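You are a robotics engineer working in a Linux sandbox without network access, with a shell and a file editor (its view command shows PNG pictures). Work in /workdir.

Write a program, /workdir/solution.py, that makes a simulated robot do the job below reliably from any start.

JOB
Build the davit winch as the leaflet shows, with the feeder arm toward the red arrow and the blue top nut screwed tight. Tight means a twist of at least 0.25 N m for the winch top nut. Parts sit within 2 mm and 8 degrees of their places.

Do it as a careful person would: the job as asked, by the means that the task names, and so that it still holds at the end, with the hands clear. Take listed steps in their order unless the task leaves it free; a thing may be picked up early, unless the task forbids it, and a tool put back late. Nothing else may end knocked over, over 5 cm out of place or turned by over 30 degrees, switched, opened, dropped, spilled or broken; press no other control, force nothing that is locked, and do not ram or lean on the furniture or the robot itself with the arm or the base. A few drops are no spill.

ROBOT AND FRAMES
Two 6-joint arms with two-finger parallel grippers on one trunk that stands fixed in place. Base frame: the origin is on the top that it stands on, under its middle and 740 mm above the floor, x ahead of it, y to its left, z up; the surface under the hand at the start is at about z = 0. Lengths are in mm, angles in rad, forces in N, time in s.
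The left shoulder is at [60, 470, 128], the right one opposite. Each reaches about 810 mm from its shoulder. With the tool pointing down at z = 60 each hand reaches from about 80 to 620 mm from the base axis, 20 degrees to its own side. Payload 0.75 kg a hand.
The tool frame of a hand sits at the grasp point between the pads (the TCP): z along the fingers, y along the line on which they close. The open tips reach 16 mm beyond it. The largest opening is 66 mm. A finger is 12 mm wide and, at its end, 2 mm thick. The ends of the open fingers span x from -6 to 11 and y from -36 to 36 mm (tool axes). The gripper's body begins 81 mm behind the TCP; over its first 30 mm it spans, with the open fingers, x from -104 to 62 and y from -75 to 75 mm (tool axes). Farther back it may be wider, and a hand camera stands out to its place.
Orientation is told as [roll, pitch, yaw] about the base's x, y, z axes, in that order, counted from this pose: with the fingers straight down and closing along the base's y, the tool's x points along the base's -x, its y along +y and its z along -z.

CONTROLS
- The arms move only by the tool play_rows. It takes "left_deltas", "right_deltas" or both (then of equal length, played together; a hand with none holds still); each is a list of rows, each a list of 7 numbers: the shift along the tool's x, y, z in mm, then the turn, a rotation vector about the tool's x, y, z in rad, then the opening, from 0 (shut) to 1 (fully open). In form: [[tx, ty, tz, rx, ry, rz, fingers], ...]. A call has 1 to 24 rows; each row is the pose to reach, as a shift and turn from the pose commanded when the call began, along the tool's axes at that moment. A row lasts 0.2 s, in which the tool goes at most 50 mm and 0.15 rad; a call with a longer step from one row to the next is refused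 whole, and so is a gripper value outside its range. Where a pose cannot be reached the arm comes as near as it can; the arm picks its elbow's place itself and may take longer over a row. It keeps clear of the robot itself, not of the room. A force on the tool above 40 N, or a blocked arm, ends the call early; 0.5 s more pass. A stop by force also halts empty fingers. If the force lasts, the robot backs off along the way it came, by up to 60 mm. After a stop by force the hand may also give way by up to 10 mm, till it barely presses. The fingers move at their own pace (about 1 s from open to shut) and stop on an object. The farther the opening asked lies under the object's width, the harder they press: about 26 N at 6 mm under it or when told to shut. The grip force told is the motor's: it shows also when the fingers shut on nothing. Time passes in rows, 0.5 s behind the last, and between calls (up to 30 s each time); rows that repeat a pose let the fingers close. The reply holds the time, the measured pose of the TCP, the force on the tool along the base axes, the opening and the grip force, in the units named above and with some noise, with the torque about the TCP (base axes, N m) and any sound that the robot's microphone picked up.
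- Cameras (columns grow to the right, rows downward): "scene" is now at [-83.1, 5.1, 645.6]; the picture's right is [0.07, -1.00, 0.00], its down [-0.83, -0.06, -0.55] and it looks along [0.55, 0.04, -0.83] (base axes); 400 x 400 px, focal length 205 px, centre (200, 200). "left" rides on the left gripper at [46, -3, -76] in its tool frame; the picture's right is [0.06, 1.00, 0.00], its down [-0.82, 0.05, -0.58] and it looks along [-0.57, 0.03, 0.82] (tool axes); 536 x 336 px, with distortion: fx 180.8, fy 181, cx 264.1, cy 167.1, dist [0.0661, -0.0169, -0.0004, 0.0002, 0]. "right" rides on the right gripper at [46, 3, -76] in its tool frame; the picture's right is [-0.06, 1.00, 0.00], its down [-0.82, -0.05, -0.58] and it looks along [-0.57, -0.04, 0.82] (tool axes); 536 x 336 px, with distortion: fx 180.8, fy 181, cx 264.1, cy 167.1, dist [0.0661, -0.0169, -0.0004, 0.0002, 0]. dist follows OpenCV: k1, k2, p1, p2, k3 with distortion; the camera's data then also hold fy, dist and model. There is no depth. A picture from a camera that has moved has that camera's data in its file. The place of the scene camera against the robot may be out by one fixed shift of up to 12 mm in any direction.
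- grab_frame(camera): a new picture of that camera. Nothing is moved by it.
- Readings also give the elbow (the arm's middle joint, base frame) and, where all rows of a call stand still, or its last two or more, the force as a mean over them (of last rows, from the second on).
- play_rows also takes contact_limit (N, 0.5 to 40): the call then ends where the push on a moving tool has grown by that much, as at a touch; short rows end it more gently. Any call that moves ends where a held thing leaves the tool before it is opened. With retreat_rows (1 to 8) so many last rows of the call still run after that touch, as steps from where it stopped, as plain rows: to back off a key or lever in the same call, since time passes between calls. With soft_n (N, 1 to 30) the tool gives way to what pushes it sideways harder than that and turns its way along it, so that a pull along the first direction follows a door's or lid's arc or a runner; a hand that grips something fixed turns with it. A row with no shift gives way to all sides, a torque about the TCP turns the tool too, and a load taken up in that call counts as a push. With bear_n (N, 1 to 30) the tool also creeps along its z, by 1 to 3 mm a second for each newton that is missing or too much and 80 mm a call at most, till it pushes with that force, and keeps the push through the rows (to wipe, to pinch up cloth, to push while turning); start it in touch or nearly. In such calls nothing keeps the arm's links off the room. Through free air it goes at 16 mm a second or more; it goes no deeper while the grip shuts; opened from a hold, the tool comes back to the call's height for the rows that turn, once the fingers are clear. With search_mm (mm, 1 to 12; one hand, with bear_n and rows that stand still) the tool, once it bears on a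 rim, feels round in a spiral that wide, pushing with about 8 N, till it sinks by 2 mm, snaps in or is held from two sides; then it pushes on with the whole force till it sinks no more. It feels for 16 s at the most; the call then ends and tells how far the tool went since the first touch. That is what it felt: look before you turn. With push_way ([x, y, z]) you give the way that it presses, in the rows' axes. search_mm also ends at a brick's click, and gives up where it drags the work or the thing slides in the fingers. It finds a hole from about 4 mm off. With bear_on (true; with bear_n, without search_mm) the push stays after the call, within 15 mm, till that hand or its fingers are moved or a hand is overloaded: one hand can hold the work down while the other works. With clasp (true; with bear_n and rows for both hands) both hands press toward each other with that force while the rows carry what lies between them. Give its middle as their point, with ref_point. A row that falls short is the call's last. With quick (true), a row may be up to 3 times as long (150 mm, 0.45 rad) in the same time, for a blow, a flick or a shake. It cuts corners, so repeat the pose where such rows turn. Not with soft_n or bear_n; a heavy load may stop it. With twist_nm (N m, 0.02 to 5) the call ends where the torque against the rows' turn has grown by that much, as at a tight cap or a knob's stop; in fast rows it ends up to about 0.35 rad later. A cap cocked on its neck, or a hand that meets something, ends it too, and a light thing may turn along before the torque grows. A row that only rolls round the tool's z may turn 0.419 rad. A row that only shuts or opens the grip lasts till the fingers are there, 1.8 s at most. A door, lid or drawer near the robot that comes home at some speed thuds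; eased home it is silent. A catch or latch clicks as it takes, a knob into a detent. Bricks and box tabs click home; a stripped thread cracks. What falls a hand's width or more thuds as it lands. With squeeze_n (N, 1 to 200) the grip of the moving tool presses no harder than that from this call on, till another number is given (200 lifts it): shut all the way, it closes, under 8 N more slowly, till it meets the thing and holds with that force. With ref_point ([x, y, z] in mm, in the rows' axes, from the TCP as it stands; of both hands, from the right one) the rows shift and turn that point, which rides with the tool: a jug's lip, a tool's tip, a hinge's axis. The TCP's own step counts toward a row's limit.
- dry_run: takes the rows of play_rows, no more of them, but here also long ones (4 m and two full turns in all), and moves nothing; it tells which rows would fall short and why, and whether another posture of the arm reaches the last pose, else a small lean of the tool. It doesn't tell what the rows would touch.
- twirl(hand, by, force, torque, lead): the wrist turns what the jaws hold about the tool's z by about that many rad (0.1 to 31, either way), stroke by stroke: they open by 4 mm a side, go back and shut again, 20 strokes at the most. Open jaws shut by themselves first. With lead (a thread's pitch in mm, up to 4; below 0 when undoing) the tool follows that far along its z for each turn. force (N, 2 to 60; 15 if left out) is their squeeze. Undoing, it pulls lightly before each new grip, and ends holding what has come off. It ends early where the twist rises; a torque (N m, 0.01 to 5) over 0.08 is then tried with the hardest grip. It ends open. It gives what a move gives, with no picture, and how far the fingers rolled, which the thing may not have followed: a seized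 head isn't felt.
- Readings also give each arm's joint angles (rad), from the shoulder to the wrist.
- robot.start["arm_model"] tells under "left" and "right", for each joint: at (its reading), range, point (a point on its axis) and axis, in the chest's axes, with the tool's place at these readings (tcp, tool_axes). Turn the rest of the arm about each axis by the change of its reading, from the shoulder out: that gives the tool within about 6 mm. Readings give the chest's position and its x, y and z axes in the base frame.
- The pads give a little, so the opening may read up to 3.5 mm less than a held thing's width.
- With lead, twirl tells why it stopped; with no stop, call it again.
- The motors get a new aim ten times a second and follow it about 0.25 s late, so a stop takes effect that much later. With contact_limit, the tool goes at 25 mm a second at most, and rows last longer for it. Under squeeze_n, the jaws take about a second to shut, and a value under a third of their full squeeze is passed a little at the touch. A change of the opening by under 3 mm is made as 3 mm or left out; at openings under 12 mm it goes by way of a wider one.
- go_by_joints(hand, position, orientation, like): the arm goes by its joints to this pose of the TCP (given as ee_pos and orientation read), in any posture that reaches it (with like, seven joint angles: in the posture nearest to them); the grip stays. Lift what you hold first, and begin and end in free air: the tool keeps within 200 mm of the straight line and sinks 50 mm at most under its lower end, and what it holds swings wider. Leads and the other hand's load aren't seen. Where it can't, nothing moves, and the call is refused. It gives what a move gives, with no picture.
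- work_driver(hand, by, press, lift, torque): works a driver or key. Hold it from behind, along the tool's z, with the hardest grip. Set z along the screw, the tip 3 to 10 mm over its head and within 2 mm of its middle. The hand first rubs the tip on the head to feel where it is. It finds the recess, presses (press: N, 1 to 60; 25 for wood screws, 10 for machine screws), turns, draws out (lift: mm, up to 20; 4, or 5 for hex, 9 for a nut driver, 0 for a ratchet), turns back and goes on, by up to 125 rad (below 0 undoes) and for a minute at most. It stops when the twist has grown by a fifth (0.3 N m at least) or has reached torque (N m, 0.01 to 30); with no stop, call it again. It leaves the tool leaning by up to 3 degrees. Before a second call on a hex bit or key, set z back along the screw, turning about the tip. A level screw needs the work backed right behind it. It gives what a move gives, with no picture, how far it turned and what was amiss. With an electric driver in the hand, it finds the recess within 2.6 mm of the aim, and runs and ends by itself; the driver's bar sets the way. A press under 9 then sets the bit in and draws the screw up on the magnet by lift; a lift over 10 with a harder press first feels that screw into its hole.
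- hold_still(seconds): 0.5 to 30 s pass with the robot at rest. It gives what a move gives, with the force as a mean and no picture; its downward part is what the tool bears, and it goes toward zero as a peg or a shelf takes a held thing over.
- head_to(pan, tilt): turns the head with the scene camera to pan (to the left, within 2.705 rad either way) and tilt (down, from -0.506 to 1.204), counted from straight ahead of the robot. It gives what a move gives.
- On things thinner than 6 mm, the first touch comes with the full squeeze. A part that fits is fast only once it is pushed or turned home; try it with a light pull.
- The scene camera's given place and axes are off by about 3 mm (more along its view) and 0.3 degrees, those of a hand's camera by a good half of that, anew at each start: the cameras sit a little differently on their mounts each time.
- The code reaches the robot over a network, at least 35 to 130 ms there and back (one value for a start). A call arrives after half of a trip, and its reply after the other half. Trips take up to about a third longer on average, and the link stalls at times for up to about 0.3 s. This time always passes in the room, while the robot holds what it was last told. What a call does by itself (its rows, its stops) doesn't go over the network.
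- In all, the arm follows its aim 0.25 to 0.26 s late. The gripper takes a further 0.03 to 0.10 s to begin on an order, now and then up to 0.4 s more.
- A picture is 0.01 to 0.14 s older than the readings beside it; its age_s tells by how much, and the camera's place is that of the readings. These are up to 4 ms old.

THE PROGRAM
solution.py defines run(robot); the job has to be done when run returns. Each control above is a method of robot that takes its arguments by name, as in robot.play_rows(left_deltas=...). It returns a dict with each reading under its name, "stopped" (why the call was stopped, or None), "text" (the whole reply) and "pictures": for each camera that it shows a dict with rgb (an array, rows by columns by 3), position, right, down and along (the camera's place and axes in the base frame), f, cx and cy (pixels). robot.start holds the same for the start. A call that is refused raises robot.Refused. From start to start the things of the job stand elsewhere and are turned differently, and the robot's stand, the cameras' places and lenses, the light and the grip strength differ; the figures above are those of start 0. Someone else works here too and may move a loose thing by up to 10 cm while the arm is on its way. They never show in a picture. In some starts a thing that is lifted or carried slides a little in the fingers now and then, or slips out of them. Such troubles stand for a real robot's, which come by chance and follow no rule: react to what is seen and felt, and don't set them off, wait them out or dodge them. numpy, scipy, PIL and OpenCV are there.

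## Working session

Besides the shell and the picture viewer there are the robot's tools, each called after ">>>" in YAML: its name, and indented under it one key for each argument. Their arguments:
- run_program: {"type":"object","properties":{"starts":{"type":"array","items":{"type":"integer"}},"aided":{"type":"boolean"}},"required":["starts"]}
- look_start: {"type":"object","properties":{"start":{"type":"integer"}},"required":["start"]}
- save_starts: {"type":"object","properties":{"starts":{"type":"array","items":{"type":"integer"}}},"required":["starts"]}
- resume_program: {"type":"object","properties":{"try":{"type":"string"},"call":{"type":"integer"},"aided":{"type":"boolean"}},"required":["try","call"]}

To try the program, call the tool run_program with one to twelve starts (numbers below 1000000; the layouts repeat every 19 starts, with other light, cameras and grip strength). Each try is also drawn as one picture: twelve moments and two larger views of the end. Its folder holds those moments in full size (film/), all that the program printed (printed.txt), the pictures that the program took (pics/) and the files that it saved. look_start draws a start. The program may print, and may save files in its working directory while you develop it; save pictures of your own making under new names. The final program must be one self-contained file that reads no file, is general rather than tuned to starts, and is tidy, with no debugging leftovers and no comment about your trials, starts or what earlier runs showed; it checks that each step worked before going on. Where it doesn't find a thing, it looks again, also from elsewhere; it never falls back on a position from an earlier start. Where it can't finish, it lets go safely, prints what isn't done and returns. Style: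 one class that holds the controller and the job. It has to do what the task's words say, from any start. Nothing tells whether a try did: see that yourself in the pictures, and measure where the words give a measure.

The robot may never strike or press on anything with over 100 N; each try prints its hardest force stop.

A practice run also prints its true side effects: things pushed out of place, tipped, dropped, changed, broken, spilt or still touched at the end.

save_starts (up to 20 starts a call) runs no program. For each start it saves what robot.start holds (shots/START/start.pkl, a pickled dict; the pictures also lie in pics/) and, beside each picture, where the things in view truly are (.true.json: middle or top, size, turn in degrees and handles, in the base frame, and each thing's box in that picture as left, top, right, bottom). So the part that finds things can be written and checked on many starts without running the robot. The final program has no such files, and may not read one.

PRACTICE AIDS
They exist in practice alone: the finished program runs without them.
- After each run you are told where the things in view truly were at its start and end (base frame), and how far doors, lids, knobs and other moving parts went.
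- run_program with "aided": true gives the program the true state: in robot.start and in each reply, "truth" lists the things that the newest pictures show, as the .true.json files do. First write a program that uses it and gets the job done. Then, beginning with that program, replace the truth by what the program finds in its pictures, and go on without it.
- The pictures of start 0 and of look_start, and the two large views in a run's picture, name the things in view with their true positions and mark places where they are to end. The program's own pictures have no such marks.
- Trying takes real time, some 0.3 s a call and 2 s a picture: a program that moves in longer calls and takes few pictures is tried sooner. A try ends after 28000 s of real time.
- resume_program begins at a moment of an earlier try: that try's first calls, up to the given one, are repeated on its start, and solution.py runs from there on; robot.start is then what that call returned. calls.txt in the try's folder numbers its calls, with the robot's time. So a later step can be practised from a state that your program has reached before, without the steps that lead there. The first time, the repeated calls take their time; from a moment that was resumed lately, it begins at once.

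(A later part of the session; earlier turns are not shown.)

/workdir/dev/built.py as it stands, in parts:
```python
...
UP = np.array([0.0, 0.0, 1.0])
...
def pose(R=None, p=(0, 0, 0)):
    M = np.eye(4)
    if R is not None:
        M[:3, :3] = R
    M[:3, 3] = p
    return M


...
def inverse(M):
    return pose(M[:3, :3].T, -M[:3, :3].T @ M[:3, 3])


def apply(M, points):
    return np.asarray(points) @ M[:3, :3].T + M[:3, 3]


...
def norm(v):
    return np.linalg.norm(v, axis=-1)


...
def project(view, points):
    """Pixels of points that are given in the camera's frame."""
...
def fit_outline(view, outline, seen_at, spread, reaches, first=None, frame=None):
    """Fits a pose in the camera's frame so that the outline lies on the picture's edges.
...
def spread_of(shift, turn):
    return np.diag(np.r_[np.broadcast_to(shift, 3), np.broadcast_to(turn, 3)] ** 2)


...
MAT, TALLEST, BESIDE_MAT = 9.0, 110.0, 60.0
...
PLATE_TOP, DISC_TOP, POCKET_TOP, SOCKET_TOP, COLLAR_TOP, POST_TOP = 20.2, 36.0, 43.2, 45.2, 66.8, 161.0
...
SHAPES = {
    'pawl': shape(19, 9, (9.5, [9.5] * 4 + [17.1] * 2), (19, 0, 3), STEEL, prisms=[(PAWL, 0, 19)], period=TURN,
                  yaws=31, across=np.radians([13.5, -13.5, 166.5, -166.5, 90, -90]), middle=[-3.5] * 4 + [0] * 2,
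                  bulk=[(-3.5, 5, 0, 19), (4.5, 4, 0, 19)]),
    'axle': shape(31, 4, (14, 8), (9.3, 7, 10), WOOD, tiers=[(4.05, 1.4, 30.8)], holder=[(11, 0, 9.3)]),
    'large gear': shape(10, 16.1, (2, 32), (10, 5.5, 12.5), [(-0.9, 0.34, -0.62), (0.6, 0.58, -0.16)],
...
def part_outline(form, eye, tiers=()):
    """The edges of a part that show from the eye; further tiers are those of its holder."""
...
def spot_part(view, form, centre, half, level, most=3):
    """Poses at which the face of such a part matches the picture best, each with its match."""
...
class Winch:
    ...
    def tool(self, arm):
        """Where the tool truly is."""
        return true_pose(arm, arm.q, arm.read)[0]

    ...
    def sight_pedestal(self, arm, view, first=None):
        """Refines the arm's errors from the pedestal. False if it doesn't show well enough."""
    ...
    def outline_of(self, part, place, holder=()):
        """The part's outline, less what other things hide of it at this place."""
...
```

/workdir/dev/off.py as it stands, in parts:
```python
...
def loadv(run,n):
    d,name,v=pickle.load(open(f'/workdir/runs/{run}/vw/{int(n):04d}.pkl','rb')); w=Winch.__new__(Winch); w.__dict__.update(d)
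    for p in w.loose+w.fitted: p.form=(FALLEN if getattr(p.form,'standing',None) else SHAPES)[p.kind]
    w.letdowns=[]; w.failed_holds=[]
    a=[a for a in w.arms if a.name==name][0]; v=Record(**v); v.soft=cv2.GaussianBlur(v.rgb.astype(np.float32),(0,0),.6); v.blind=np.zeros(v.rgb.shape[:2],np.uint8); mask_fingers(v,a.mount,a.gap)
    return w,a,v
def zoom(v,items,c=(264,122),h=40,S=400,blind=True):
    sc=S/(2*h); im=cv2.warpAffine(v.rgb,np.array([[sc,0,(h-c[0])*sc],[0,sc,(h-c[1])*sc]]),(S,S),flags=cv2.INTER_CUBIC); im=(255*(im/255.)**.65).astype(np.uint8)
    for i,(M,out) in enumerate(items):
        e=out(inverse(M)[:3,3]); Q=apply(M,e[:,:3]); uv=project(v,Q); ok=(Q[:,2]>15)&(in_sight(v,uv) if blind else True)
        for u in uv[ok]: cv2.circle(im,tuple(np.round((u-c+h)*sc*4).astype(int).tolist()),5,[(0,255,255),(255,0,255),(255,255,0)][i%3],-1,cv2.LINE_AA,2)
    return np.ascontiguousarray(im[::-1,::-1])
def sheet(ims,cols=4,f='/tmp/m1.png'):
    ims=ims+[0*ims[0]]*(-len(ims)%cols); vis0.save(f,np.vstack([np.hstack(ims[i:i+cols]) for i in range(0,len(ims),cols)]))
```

```bash
cd /workdir; sed -n 100,172p src/b_vision.py; cat dev/harness.py; grep -n -E "^def |^[A-Z_, ]+ =" src/a_geometry.py
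```

```text
def behind(points, eye, cylinders, pad=0.0):
    """Which points are hidden by upright cylinders, each given as (x, y, radius, bottom, top)."""
    way = eye - points
    rise = np.where(abs(way[:, 2]) < 1e-6, 1e-6, way[:, 2])
    hidden = np.zeros(len(points), bool)
    for x, y, radius, low, high in cylinders:
        a, b = (low + 0.3 - points[:, 2]) / rise, (high - 0.3 - points[:, 2]) / rise
        enter, leave = np.maximum(np.minimum(a, b), 0), np.minimum(np.maximum(a, b), 1)
        off = points[:, :2] - (x, y)
        t = np.clip(-(off * way[:, :2]).sum(1) / ((way[:, :2] ** 2).sum(1) + 1e-9), enter, np.maximum(enter, leave))
        own = (norm(off) < radius + 0.5) & (points[:, 2] > low - 0.5) & (points[:, 2] < high + 0.5)
        hidden |= (leave > enter) & (norm(off + t[:, None] * way[:, :2]) < np.where(own, radius - 0.2, radius + pad))
    return hidden


def nearest_edges(view, uv, normals, reach):
    """For each pixel: the offset to the likeliest edge along its normal, and that edge's contrast."""
    steps = np.arange(-reach - 1, reach + 1.01, 0.5)
    colours = sample(view.soft, uv[:, None] + steps[None, :, None] * normals[:, None])
    slope = norm(colours[:, 2:] - colours[:, :-2])
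    steps = steps[1:-1]
    inner = slope[:, 1:-1]
    merit = inner * ((inner >= slope[:, :-2]) & (inner >= slope[:, 2:])) * np.exp(-(steps[1:-1] / reach) ** 2)
    rows, best = np.arange(len(uv)), merit.argmax(1) + 1
    a, b, c = slope[rows, best - 1], slope[rows, best], slope[rows, best + 1]
    offsets = steps[best] + 0.5 * np.clip(0.5 * (a - c) / np.minimum(a - 2 * b + c, -1e-6), -0.5, 0.5)
    level = colours[rows, best + 1].mean(1) + 25
    return offsets, np.where(merit.max(1) > 0, b / level, 0)


def fit_outline(view, outline, seen_at, spread, reaches, first=None, frame=None):
    """Fits a pose in the camera's frame so that the outline lies on the picture's edges.

    outline(eye) gives the edges that show from the eye's place. seen_at is the expected pose, and spread
    its covariance for small motions of frame (the thing's own frame unless another is given).
    """
    frame = seen_at if frame is None else frame
    within = inverse(frame) @ seen_at
    motion = np.zeros(6) if first is None else to_vector(inverse(frame) @ first @ inverse(within))
    prior = np.linalg.inv(spread)
    result = Record(pose=seen_at, spread=spread, support=0.0, count=0)
    for reach in reaches:
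        M = frame @ from_vector(motion) @ within
        edges = outline(inverse(M)[:3, 3])
        points = apply(M, edges[:, :3])
        uv = project(view, points)
        ok = (points[:, 2] > 15) & in_sight(view, uv)
        if ok.sum() < 6:
            return result
        edges, points, uv = edges[ok], points[ok], uv[ok]
        along = project(view, points + 0.2 * edges[:, 3:6] @ M[:3, :3].T) - uv
        normals = np.c_[-along[:, 1], along[:, 0]] / (norm(along)[:, None] + 1e-9)
        offsets, contrast = nearest_edges(view, uv, normals, reach)
        pull = np.stack([((project(view, points + 0.05 * axis) - uv) * normals).sum(1) / 0.05
                         for axis in frame[:3, :3].T], 1)
        J = np.c_[pull, np.cross(apply(inverse(frame), points) - motion[:3], pull)]
        trust = np.clip((contrast - 0.04) / 0.16, 0, 1) / 0.6 ** 2
        step = np.zeros(6)
        for scale in max(0.45, reach / 5) * np.array([2.5, 1.6, 1, 1]):
            weight = trust / (1 + ((offsets - J @ step) / scale) ** 2) ** 2
            information = J.T @ (weight[:, None] * J) + prior
            step = np.linalg.solve(information, J.T @ (weight * offsets) - prior @ motion)
        motion = motion + step
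        agrees = (abs(offsets - J @ step) < 0.8) & (contrast > 0.07)
        result = Record(pose=frame @ from_vector(motion) @ within, spread=np.linalg.inv(information),
                        support=float(agrees.mean()), count=int(agrees.sum()))
    return result


def spread_of(shift, turn):
    return np.diag(np.r_[np.broadcast_to(shift, 3), np.broadcast_to(turn, 3)] ** 2)
import sys,pickle,time,os,traceback,copy
np.set_printoptions(precision=2,suppress=True,linewidth=200)
OPT=eval('dict(%s)'%CFG)
class Proxy:
    press=told=0
    def __init__(s,r,n=0): s.r=r; s.start=r.start; s.Refused=r.Refused; s.n=n; s.t=0; s.view=None
    def __getattr__(s,k):
        def f(**kw):
            if s.n>OPT.get('calls',1600): raise RuntimeError('call budget')
            try: rep=getattr(s.r,k)(**kw)
            except s.Refused as e: log('REFUSED',k,str(e)[:300]); raise
            s.press=max(s.press,float(str(rep.get('hardest press of base, trunk or arm so far','0')).split()[0]))
            if s.press>s.told: s.told=s.press; log('PRESS',s.press)
            for a in rep:
                if 'sound' in a or 'heard' in a or 'micro' in a: log('SOUND',a,rep[a])
            s.n+=1; s.t=rep.get('t',s.t)
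            o={a:b for a,b in kw.items() if 'deltas' not in a and a!='camera'}
            if k=='go_by_joints': log('   regain',kw['hand'],np.round(np.array(rep[kw['hand']+'_ee_pos'])-kw['position'],1),rep['stopped'] or '')
            elif k!='grab_frame' and (o or rep.get('stopped') or 'short' in rep['text'] or 'note' in rep['text'].lower()):
                keys=[a for a in rep if a not in('stopped','text','pictures')]
                log('   CALL',k,{a:(np.round(b,2).tolist() if isinstance(b,list) else b) for a,b in o.items()},'| stopped:',rep.get('stopped'),'|',' '.join(l for l in rep['text'].split('\n') if not any(l.startswith(a+':') for a in keys)))
            return rep
        return f
P=None
FALLEN={k:f for k,f in STRAYS if f.standing}
def log(*a):
    with open('log.txt','a') as f: print('%4d %4.0f'%(P.n,P.t),*a,file=f)
    if a[0].startswith(('END','FAIL')): print(P.n,P.t,*a)
_fit=fit_outline
def fit_outline(view,outline,*a,**k):
    r=_fit(view,outline,*a,**k)
    if hasattr(view,'marks'): view.marks.append((r.pose,outline(inverse(r.pose)[:3,3]),r.support,view.blind.copy(),r.count))
    return r
_observe=observe
def observe(arm,view,outline,place,spread,*a,**k):
    r=_observe(arm,view,outline,place,spread,*a,**k); observe.last=r; observe.support=view.marks[-1][2] if getattr(view,'marks',None) else 0
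    return r
def flush():
    v=P.view; P.view=None
    if v is None or not OPT.get('draw',1): return
    sc=3; im=cv2.resize(v.rgb,None,fx=sc,fy=sc,interpolation=cv2.INTER_CUBIC); im=(255*(im/255.)**.7).astype(np.uint8)
    for i,(M,e,sup,v.blind,_) in enumerate(v.marks):
        if len(v.marks)>8 and sup<.5: continue
        Q=apply(M,e[:,:3]); uv=project(v,Q); ok=(Q[:,2]>15)&in_sight(v,uv)
        for u in uv[ok]: cv2.circle(im,tuple(np.round(((u+.5)*sc-.5)*4).astype(int).tolist()),3,[(0,255,255),(255,0,255),(255,255,0),(0,255,0)][i%4],-1,cv2.LINE_AA,2)
    os.makedirs('ov',exist_ok=True); cv2.imwrite('ov/%04d.jpg'%v.n,im[::-1,::-1,::-1],[1,88])
def lean_of(M): return math.acos(min(1.0, max(-1.0, M[2, 2])))
def deg(a): return np.round(np.degrees(a),1)
class Dev(Winch):
    def snap(s,name):
        d={k:v for k,v in s.__dict__.items() if k not in('robot',)}; d['reply']={k:v for k,v in s.reply.items() if k!='pictures'}
        os.makedirs('st',exist_ok=True); pickle.dump((P.n,d),open('st/%s.pkl'%name,'wb')); log('SNAP',name)
    def look(s,arm):
        flush(); v=super().look(arm); v.marks=[]; v.n=P.n; P.view=v
        if OPT.get('keep',1):
            os.makedirs('vw',exist_ok=True); d={k:x for k,x in s.__dict__.items() if k not in('robot','reply')}
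            pickle.dump((d,arm.name,{k:x for k,x in v.__dict__.items() if k not in('soft','blind')}),open('vw/%04d.pkl'%P.n,'wb'))
        return v
    ped=''
    def sight_pedestal(s,arm,view,first=None):
        a=s.tool(arm); ok=super().sight_pedestal(arm,view,first); r=observe.last
        s.ped='ped %s'%('%.2f/%d odd %.1f d %s'%(r.support,r.count,r.oddness,(s.tool(arm)-a)[:3,3].round(1)) if r else 'none %.2f'%observe.support)
        if not arm.held and s.floor!=MAT: log('  ',arm.name,s.ped)
        return ok
    def settle(s,arm,view,part,fit):
        a=part.place; t=s.tool(arm); super().settle(arm,view,part,fit)
        log('   part %.2f/%d odd %.1f'%(fit.support,fit.count,fit.oddness),'at',part.place[:2,3].round(1),deg(yaw_of(part.place)),'moved',(part.place-a)[:2,3].round(1),'arm',(s.tool(arm)-t)[:3,3].round(1),'|',s.ped)
    def nudge(s,arm,goal,point,*a,**k):
        r=super().nudge(arm,goal,point,*a,**k); t=s.tool(arm)
        if not s.quiet: log('   nudge z %.1f miss'%apply(goal,point)[2],(apply(t,point)-apply(goal,point)).round(1),deg(to_vector(t@inverse(goal))[3:]))
        return r
    def straight(s,arm,goal,*a,**k):
        r=super().straight(arm,goal,*a,**k); t=s.tool(arm)
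        log('   straight z %.1f miss'%goal[2,3],(t-goal)[:3,3].round(1),deg(to_vector(t@inverse(goal))[3:]),'F',s.reply[arm.name+'_force']); return r
    def travel(s,arm,goal,*a,**k):
        r=super().travel(arm,goal,*a,**k); log('   travel',arm.name,goal[:3,3].round(),'miss',(s.tool(arm)-goal)[:3,3].round(1)); return r
    def set_gap(s,arm,gap,**k):
        super().set_gap(arm,gap,**k); log('   gap',round(gap,1),'->',arm.gap,s.reply[arm.name+'_grasp_force'])
    def watch(s,arm,*a,**k):
        g=arm.grip; s.ped=''
        try: return super().watch(arm,*a,**k)
        finally:
            M=inverse(getattr(s,'goal',s.pedestal))@s.tool(arm)@arm.grip
            log('   watch',['%.2f/%d'%(m[2],m[4]) for m in P.view.marks[:-1]] if P.view else '','dgrip',(arm.grip-g)[:3,3].round(1),deg(to_vector(arm.grip@inverse(g))[3:]),'off',M[:3,3].round(1),deg(to_vector(M)[3:]),'|',s.ped)
    def feel(s,arm,*a,**k):
        t=s.tool(arm); r=super().feel(arm,*a,**k); log('   FELT',(s.tool(arm)-t)[:3,3].round(1),'level %.1f'%s.level(arm),'F',s.reply[arm.name+'_force']); return r
    def follow(s,arm,path,pace=1.0,learn=True,**k):
        q0,c0,l0=arm.q,joints_for(arm,arm.command),arm.lags.copy(); r=super().follow(arm,path,pace,learn,**k)
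        with open('lags.pkl','ab') as f: pickle.dump(dict(n=P.n,arm=arm.name,q0=q0,c0=c0,q=arm.q,c=joints_for(arm,arm.command),path=np.array(path),lags=l0,ok=r,learn=learn,held=arm.held and arm.held.kind,F=s.reply[arm.name+'_force']),f)
        return r
    def lower(s,arm,goal,level,*a,**k):
        s.quiet=1
        try: super().lower(arm,goal,level,*a,**k)
        finally: s.quiet=0
        M=inverse(goal)@s.tool(arm)@arm.grip
        log('   lower %.1f -> %.1f'%(level,s.level(arm)),M[:2,3].round(1),deg(to_vector(M)[3:]),'F',np.round(s.reply[arm.name+'_force']))
    quiet=0
    def next_leg(s,step):
        t=time.time(); l=super().next_leg(step); part=l.part; s.goal=l.goal
        k=link_clearance(s.room(),l.arm,joints_for(l.arm,shifted(grasp_pose(part.form,part.place,l.hold,l.tilt),-l.arm.errors[FOOT])))
        log('PLAN',part.kind+(' FALLEN rights=%s'%l.rights if part.form.standing else ''),l.arm.name,'cost %.1f link %.0f tilt'%(l.cost,k),deg(l.tilt),'yaw',deg(wrap(yaw_of(part.place)+l.hold.yaw)),deg(wrap(yaw_of(l.goal)+l.hold.yaw)),'from',part.place[:2,3].round(),'to',l.goal[:3,3].round(),'%.1fs'%(time.time()-t)); return l
    def pass_gate(s,arm,goal,gate,*a):
        r=super().pass_gate(arm,goal,gate,*a)
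        if not r: log('RETRY gate',gate)
        return r
    def sink(s,arm,goal,level):
        r=super().sink(arm,goal,level)
        if not r: log('RETRY sink',level)
        return r
    def press_home(s,arm,goal,*a):
        r=super().press_home(arm,goal,*a)
        if not r: log('RETRY home')
        return r
    def put(s,arm,goal,*a,**k):
        s.goal=goal
        if getattr(s,'drop',None) and s.drop[0]==arm.held.kind:
            _,x,y,z,tip=s.drop; s.drop=None; R=(s.tool(arm)@arm.grip)[:3,:3]
            s.travel(arm,pose(R@rot(1,tip),(x,y,z))@inverse(arm.grip)); s.set_gap(arm,arm.gap+25); s.set_gap(arm,0); raise Setback('test drop')
        return super().put(arm,goal,*a,**k)
    def seen_at(s,arm,part,place):
        r=super().seen_at(arm,part,place); m=P.view.marks[-1]
        log('SEEN' if r else 'UNSEEN',part.kind,'%.2f/%d'%(m[2],m[4]),(inverse(place)@P.view.camera@m[0])[:3,3].round(1),s.ped); return r
    def recover(s,leg):
        log('SETBACK',leg.part.kind,sys.exc_info()[1]); s.leg=leg; s.snap('r%04d'%P.n); r=super().recover(leg); log('RECOVERED',r); return r
    def approach(s,leg):
        r=super().approach(leg)
        if not r: log('RETRY plan')
        return r
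    def roll(s,arm,angle,*a,**k):
        q=arm.q[5]; r=super().roll(arm,angle,*a,**k)
        log('   roll %.2f did %.2f'%(angle,arm.q[5]-q),r,'tip',((s.tool(arm)-s.pedestal)[:3,3]-15.5*UP).round(1),'lean',deg(lean_of(s.tool(arm)@pose(POINTING_DOWN))),'twist %.2f'%s.twist(arm),'gap',arm.gap); return r
    def pull_tight(s,arm,idle):
        s.tw=[]; r=super().pull_tight(arm,idle); log('TIGHT',r,np.round(s.tw,2),'gap',arm.gap); return r
    tw=[]
    def twist(s,arm):
        t=super().twist(arm); s.tw.append(t); return t
    def tighten(s,nut):
        s.k=18; s.snap('18'); super().tighten(nut)
    def fit(s,step):
        s.k=[st is step for st in STEPS].index(True); s.snap('%02d'%s.k); super().fit(step)
    def survey(s,*a,**k):
        n=len(s.loose); r=super().survey(*a,**k)
        for p in s.loose[n:]: log('   found','FALLEN' if p.form.standing else '',p.kind,p.place[:2,3].round(1),deg(yaw_of(p.place)),'%.2f'%p.score)
        return r
    def calibrate(s,arm,*a):
        super().calibrate(arm,*a); log('CAL',arm.name,(arm.errors[:11]*1000).round(),arm.errors[11:14].round(1),'ped',s.pedestal[:2,3].round(1),deg(yaw_of(s.pedestal)),'leaflet',s.leaflet[:2,3].round())
def run(robot):
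    global P
    P=Proxy(robot); t0=time.time()
    try:
        if 'resume' in OPT:
            x=pickle.load(open('/workdir/runs/'+OPT['resume'],'rb'))
            P.n,d=x if len(x)==2 else (int(OPT['resume'][-8:-4]),dict(x[0],reply={}))
            w=Dev.__new__(Dev); w.__dict__.update(d); w.robot=P
            for p in w.loose+w.fitted: p.form=(FALLEN if getattr(p.form,'standing',None) else SHAPES)[p.kind]
            w.letdowns=[]; w.failed_holds=[]
            if 'code' in OPT: globals()['w']=w; exec(open('/workdir/dev/'+OPT['code']).read(),globals()); return
            for k in range(OPT.get('first',w.k),OPT.get('upto',18)): w.fit(STEPS[k])
            if OPT.get('upto',18)==18: w.tighten(w.fitted[-1])
            w.leave()
        elif 'upto' in OPT:
            w=Dev(P); w.prepare()
            for k in range(OPT['upto']): w.fit(STEPS[k])
            w.leave()
        else: Dev(P).build()
    except Exception as e: log('TRACE',traceback.format_exc()[-1500:]); log('FAIL',repr(e))
    finally: flush(); log('END wall %.0f'%(time.time()-t0))
14:TURN = 2 * math.pi
15:UP = np.array([0.0, 0.0, 1.0])
16:POINTING_DOWN = np.diag([-1.0, 1.0, -1.0])
21:def rot(axis, angle):
25:    R = np.eye(3)
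30:def pose(R=None, p=(0, 0, 0)):
31:    M = np.eye(4)
38:def upright(p, yaw=0.0):
42:def inverse(M):
46:def apply(M, points):
50:def shifted(M, by):
54:def from_vector(v):
59:def to_vector(M):
63:def skew(v):
67:def adjoint(M):
69:    A = np.zeros((6, 6))
75:def wrap(angle, period=TURN):
79:def yaw_of(M):
83:def heading(angle):
87:def tool_axes(yaw, tilt):
92:def block(xs, ys, zs):
96:def norm(v):
103:WRIST_TO_TOOL = np.array([[0.0, 0, 1], [0, 1, 0], [-1, 0, 0]])
106:def arm_dimensions(model, chest):
116:def forward(arm, q):
130:def joints_for(arm, tool):
139:    W = (rot(2, waist) @ rot(1, -slope)).T @ tool[:3, :3] @ WRIST_TO_TOOL.T
144:def jacobian(tool, points, axes):
```

```bash
cd /workdir/dev; cat > a1.py <<'E'
from off import *
run='030_start110'; kind='black jaw'; form=SHAPES[kind]; ims=[]
for n in [551,553,555,559,561,564,566,568,571,575,583,593,597,600]:
    w,a,v=loadv(run,n); v.camera=w.tool(a)@a.mount; w.sight_pedestal(a,v)
    out=[]; best=None
    for lev in (MAT,MAT+6,PLATE_TOP):
        for h in spot_part(v,form,np.array([483,78.]),40,lev,1):
            p=Record(kind=kind,form=form,place=h.place,holder=[])
            f=fit_outline(v,w.outline_of(p,h.place),inverse(v.camera)@h.place,spread_of((4,4,5),(.2,.2,1e-3)),(5,4,3,2,2,1.5))
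            M=v.camera@f.pose
            out.append('%.2f %.2f/%d %s %s'%(h.match,f.support,f.count,apply(M,6.8*UP).round(),(M[:2,2]).round(2)))
            if best is None or f.support>best.support: best=f
    print(n,'d %.0f'%norm(v.camera[:3,3]-(483,78,20)),' | '.join(out))
    if best: ims.append(zoom(v,[(best.pose,lambda e:part_outline(form,e))],c=project(v,best.pose[None,:3,3])[0],h=50,S=300))
sheet(ims,5)
E
python3 a1.py
```

```text
551 d 261 0.53 0.84/168 [491.  85.  22.] [0.25 0.01] | 0.51 0.83/166 [491.  86.  22.] [0.25 0.01] | 0.51 0.82/165 [491.  86.  22.] [0.25 0.01]
553 d 208 0.58 0.76/117 [491.  87.  24.] [0.25 0.  ] | 0.54 0.76/116 [491.  87.  24.] [0.25 0.01] | 0.50 0.40/59 [491.  87.  20.] [0.   0.07]
555 d 330 
559 d 273 
561 d 376 
564 d 382 
566 d 276 0.51 0.86/102 [497.  90.  17.] [ 0.24 -0.01] | 0.51 0.57/88 [491.  87.  23.] [0.23 0.02] | 0.48 0.46/79 [486.  83.  27.] [ 0.12 -0.08]
568 d 426 
571 d 335 
575 d 336 
583 d 214 0.37 0.78/76 [490.  87.  23.] [0.25 0.  ] | 0.39 0.79/77 [490.  87.  24.] [0.25 0.  ] | 0.39 0.77/75 [490.  87.  24.] [0.25 0.  ]
593 d 381 
597 d 276 0.50 0.48/77 [494.  90.  18.] [ 0.19 -0.  ] | 0.48 0.45/70 [490.  85.  23.] [ 0.17 -0.06] | 0.47 0.50/87 [487.  84.  26.] [ 0.11 -0.07]
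600 d 351 0.48 0.78/148 [492.  84.  22.] [0.26 0.01] | 0.49 0.50/98 [489.  88.  23.] [0.15 0.12] | 0.49 0.49/94 [487.  92.  26.] [0.15 0.09]
```

View /tmp/m1.png

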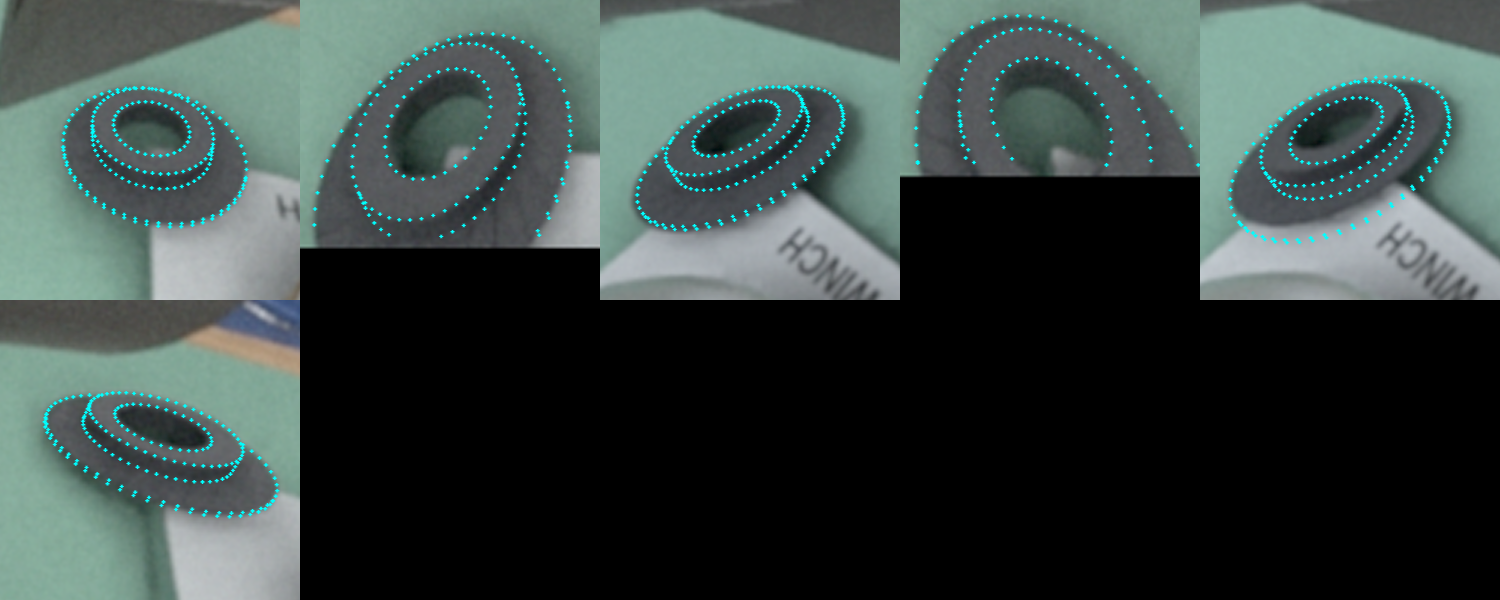

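```bash
cd /workdir/dev; cat ed.py; sed -n 1,60p ../src/a_geometry.py; grep -n "spot_part\|errors\[2\|23" harness.py off.py p2.py p5.py ../src/*.py | grep -v "c_shapes\|linspace" | cut -c1-170; cat p2.py
```

```text
def sub(f,a,b):
    f='/workdir/'+f; s=open(f).read(); assert s.count(a)==1,(f,a,s.count(a)); open(f,'w').write(s.replace(a,b))
def between(f,a,b,new):
    f='/workdir/'+f; s=open(f).read(); i=s.index(a); j=s.index(b,i) if b else len(s); open(f,'w').write(s[:i]+new+s[j:])
"""Builds the davit winch from the kit on the mat, in the order of the leaflet.

The arms' readings are several millimetres and degrees off, so everything is located by fitting
the known outlines of the pedestal and the parts to the pictures of the hand cameras.
Lengths are in mm, angles in rad; poses are 4 x 4 matrices.
"""
import math
from types import SimpleNamespace as Record

import cv2
import numpy as np
from scipy.spatial.transform import Rotation

TURN = 2 * math.pi
UP = np.array([0.0, 0.0, 1.0])
POINTING_DOWN = np.diag([-1.0, 1.0, -1.0])


# ---------------------------------------------------------------- poses

def rot(axis, angle):
    """Rotation matrix about the x (0), y (1) or z (2) axis."""
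    c, s = math.cos(angle), math.sin(angle)
    i, j = (axis + 1) % 3, (axis + 2) % 3
    R = np.eye(3)
    R[i, i], R[i, j], R[j, i], R[j, j] = c, -s, s, c
    return R


def pose(R=None, p=(0, 0, 0)):
    M = np.eye(4)
    if R is not None:
        M[:3, :3] = R
    M[:3, 3] = p
    return M


def upright(p, yaw=0.0):
    return pose(rot(2, yaw), p)


def inverse(M):
    return pose(M[:3, :3].T, -M[:3, :3].T @ M[:3, 3])


def apply(M, points):
    return np.asarray(points) @ M[:3, :3].T + M[:3, 3]


def shifted(M, by):
    return pose(M[:3, :3], M[:3, 3] + by)


def from_vector(v):
    """Pose from a shift and a rotation vector."""
    return pose(cv2.Rodrigues(np.array(v[3:6], float))[0], v[:3])


def to_vector(M):
    return np.r_[M[:3, 3], Rotation.from_matrix(M[:3, :3]).as_rotvec()]
off.py:12:    a.mount=inverse(r.pose); a.errors=np.zeros(23); a.doubt=np.diag(ERROR_SPREAD**2); a.q=None
../src/d_find.py:115:def spot_part(view, form, centre, half, level, most=3):
../src/d_find.py:160:FOOT, PASSING, WATCHED = slice(11, 14), slice(14, 20), slice(20, 23)
../src/e_plan.py:17:    thick = np.interp(-z, (-15.5, 10, 40, 55), (2.5, 8.5, 23, 32))
../src/g_look.py:53:        for hit in spot_part(view, part.form, part.place[:2, 3], half, part.place[2, 3], 2):
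../src/g_look.py:212:        hits = spot_part(view, form, centre, norm(cells[:, :2] - centre).max() + 25, form.rests, 4)
../src/g_look.py:214:            hits = [near for hit in hits for near in spot_part(view, form, hit.place[:2, 3], 8, form.rests, 1)]
../src/g_look.py:249:                for option in vantages(room, arm, target, 235)[:6:5]:
../src/h_job.py:217:                        for i in range(23) for j in range(i + 4, 23) if all(free[i:j + 1])]
from off import *
from built import *
import built
from t4 import TRUE
class R: Refused=KeyError
class Stub(Winch):
    def regain(s,arm): pass
    def play(s,arm,poses,**k): arm.command=poses[-1]; return True
    def follow(s,arm,path,pace=1.,learn=True,**k):
        room=s.room(arm.held)
        for q in path: s.minlink=min(s.minlink,link_clearance(room,arm,q))
        s.dist+=np.abs(np.diff(np.vstack([arm.q,path]),axis=0)).max(1).sum()
        arm.q=np.array(path[-1]); arm.command=arm.read=forward(arm,arm.q)[0]; return True
    def nudge(s,arm,goal,point,learn=True): return s.straight(arm,goal)
    def set_gap(s,arm,gap): arm.opening=gap; arm.gap=gap or s.width-1.5
    def look(s,arm): return None
    def sight_pedestal(s,*a): return True
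    def spot_again(s,*a): return True
    def follow_part(s,*a): pass
    def watch(s,*a,**k): pass
    def seen_at(s,*a): return True
    def lower(s,arm,goal,level,guided=True):
        s.body=min(s.body,(clearance(s.room(arm.held),apply(s.carrying(arm,goal,max(level,goal[2,3])),HAND_BODY)),arm.held.kind)); super().lower(arm,goal,max(level,goal[2,3]),guided)
    body=(99,'')
    def travel(s,arm,goal):
        t=time.time(); super().travel(arm,goal); s.slow=max(s.slow,time.time()-t)
    def next_leg(s,step):
        l=super().next_leg(step); part=l.part; s.width=l.hold.width; k=link_clearance(s.room(),l.arm,joints_for(l.arm,shifted(grasp_pose(part.form,part.place,l.hold,l.tilt),-l.arm.errors[FOOT])))
        s.txt.append('%s%s:%s%.0f/%.1f'%(('UP ' if l.rights else '')+('' if l.gates else 'RELAY '),part.kind[:5],l.arm.name[0],np.degrees(l.tilt),l.cost)+('(%.0f)'%k if k<20 else '')); return l
    def survey(s,*a,**k): pass
    def recover(s,leg): s.failed=(leg,leg.part); raise Setback('stub')
def mk(n,rng=None):
    r=R(); r.start=pickle.load(open(f'/workdir/shots/{n}/start.pkl','rb')); w=Stub(r)
    v=make_view(r.start['pictures']['scene']); M,m=spot_pedestal(v,(350,0),300,np.radians([45])); w.mat=spot_mat(v,M); L,_=spot_leaflet(v,w.mat)
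    off=np.r_[rng.uniform(-10,10,2),0] if rng else np.zeros(3)
    w.leaflet=shifted(L,PED[:3,3]-M[:3,3]+off); w.mat.place=shifted(w.mat.place,PED[:3,3]-M[:3,3]+off); w.pedestal=shifted(PED,off); w.floor=MAT
    for a in w.arms: a.errors[FOOT]=off
    for k,x,y in TRUE:
        f=SHAPES[k]; w.loose.append(Record(kind=k,form=f,holder=f.holder,place=upright(np.array([x,y,f.rests])+off,math.pi/4)))
    w.txt=[]; w.minlink=99; w.dist=0; w.slow=0
    return w
if __name__=='__main__':
  for n in map(int,sys.argv[1:]):
    t=time.time(); w=mk(n,np.random.default_rng(n))
    for a in w.arms: w.park(a)
    try:
        for st in STEPS: w.fit(st)
        a,y,k=w.plan_strokes(159); w.use(a); w.travel(a,w.over_nut(y,184)); w.txt.append('stroke %s %.1f'%(a.name,k)); w.leave()
    except Setback as e: w.txt.append('FAIL %s'%e)
    print(n,w.body,w.leaflet[:2,3].round(),'link %.0f dist %.0f slow %.1f t %.0f'%(w.minlink,w.dist,w.slow,time.time()-t),' '.join(w.txt),flush=True)
```

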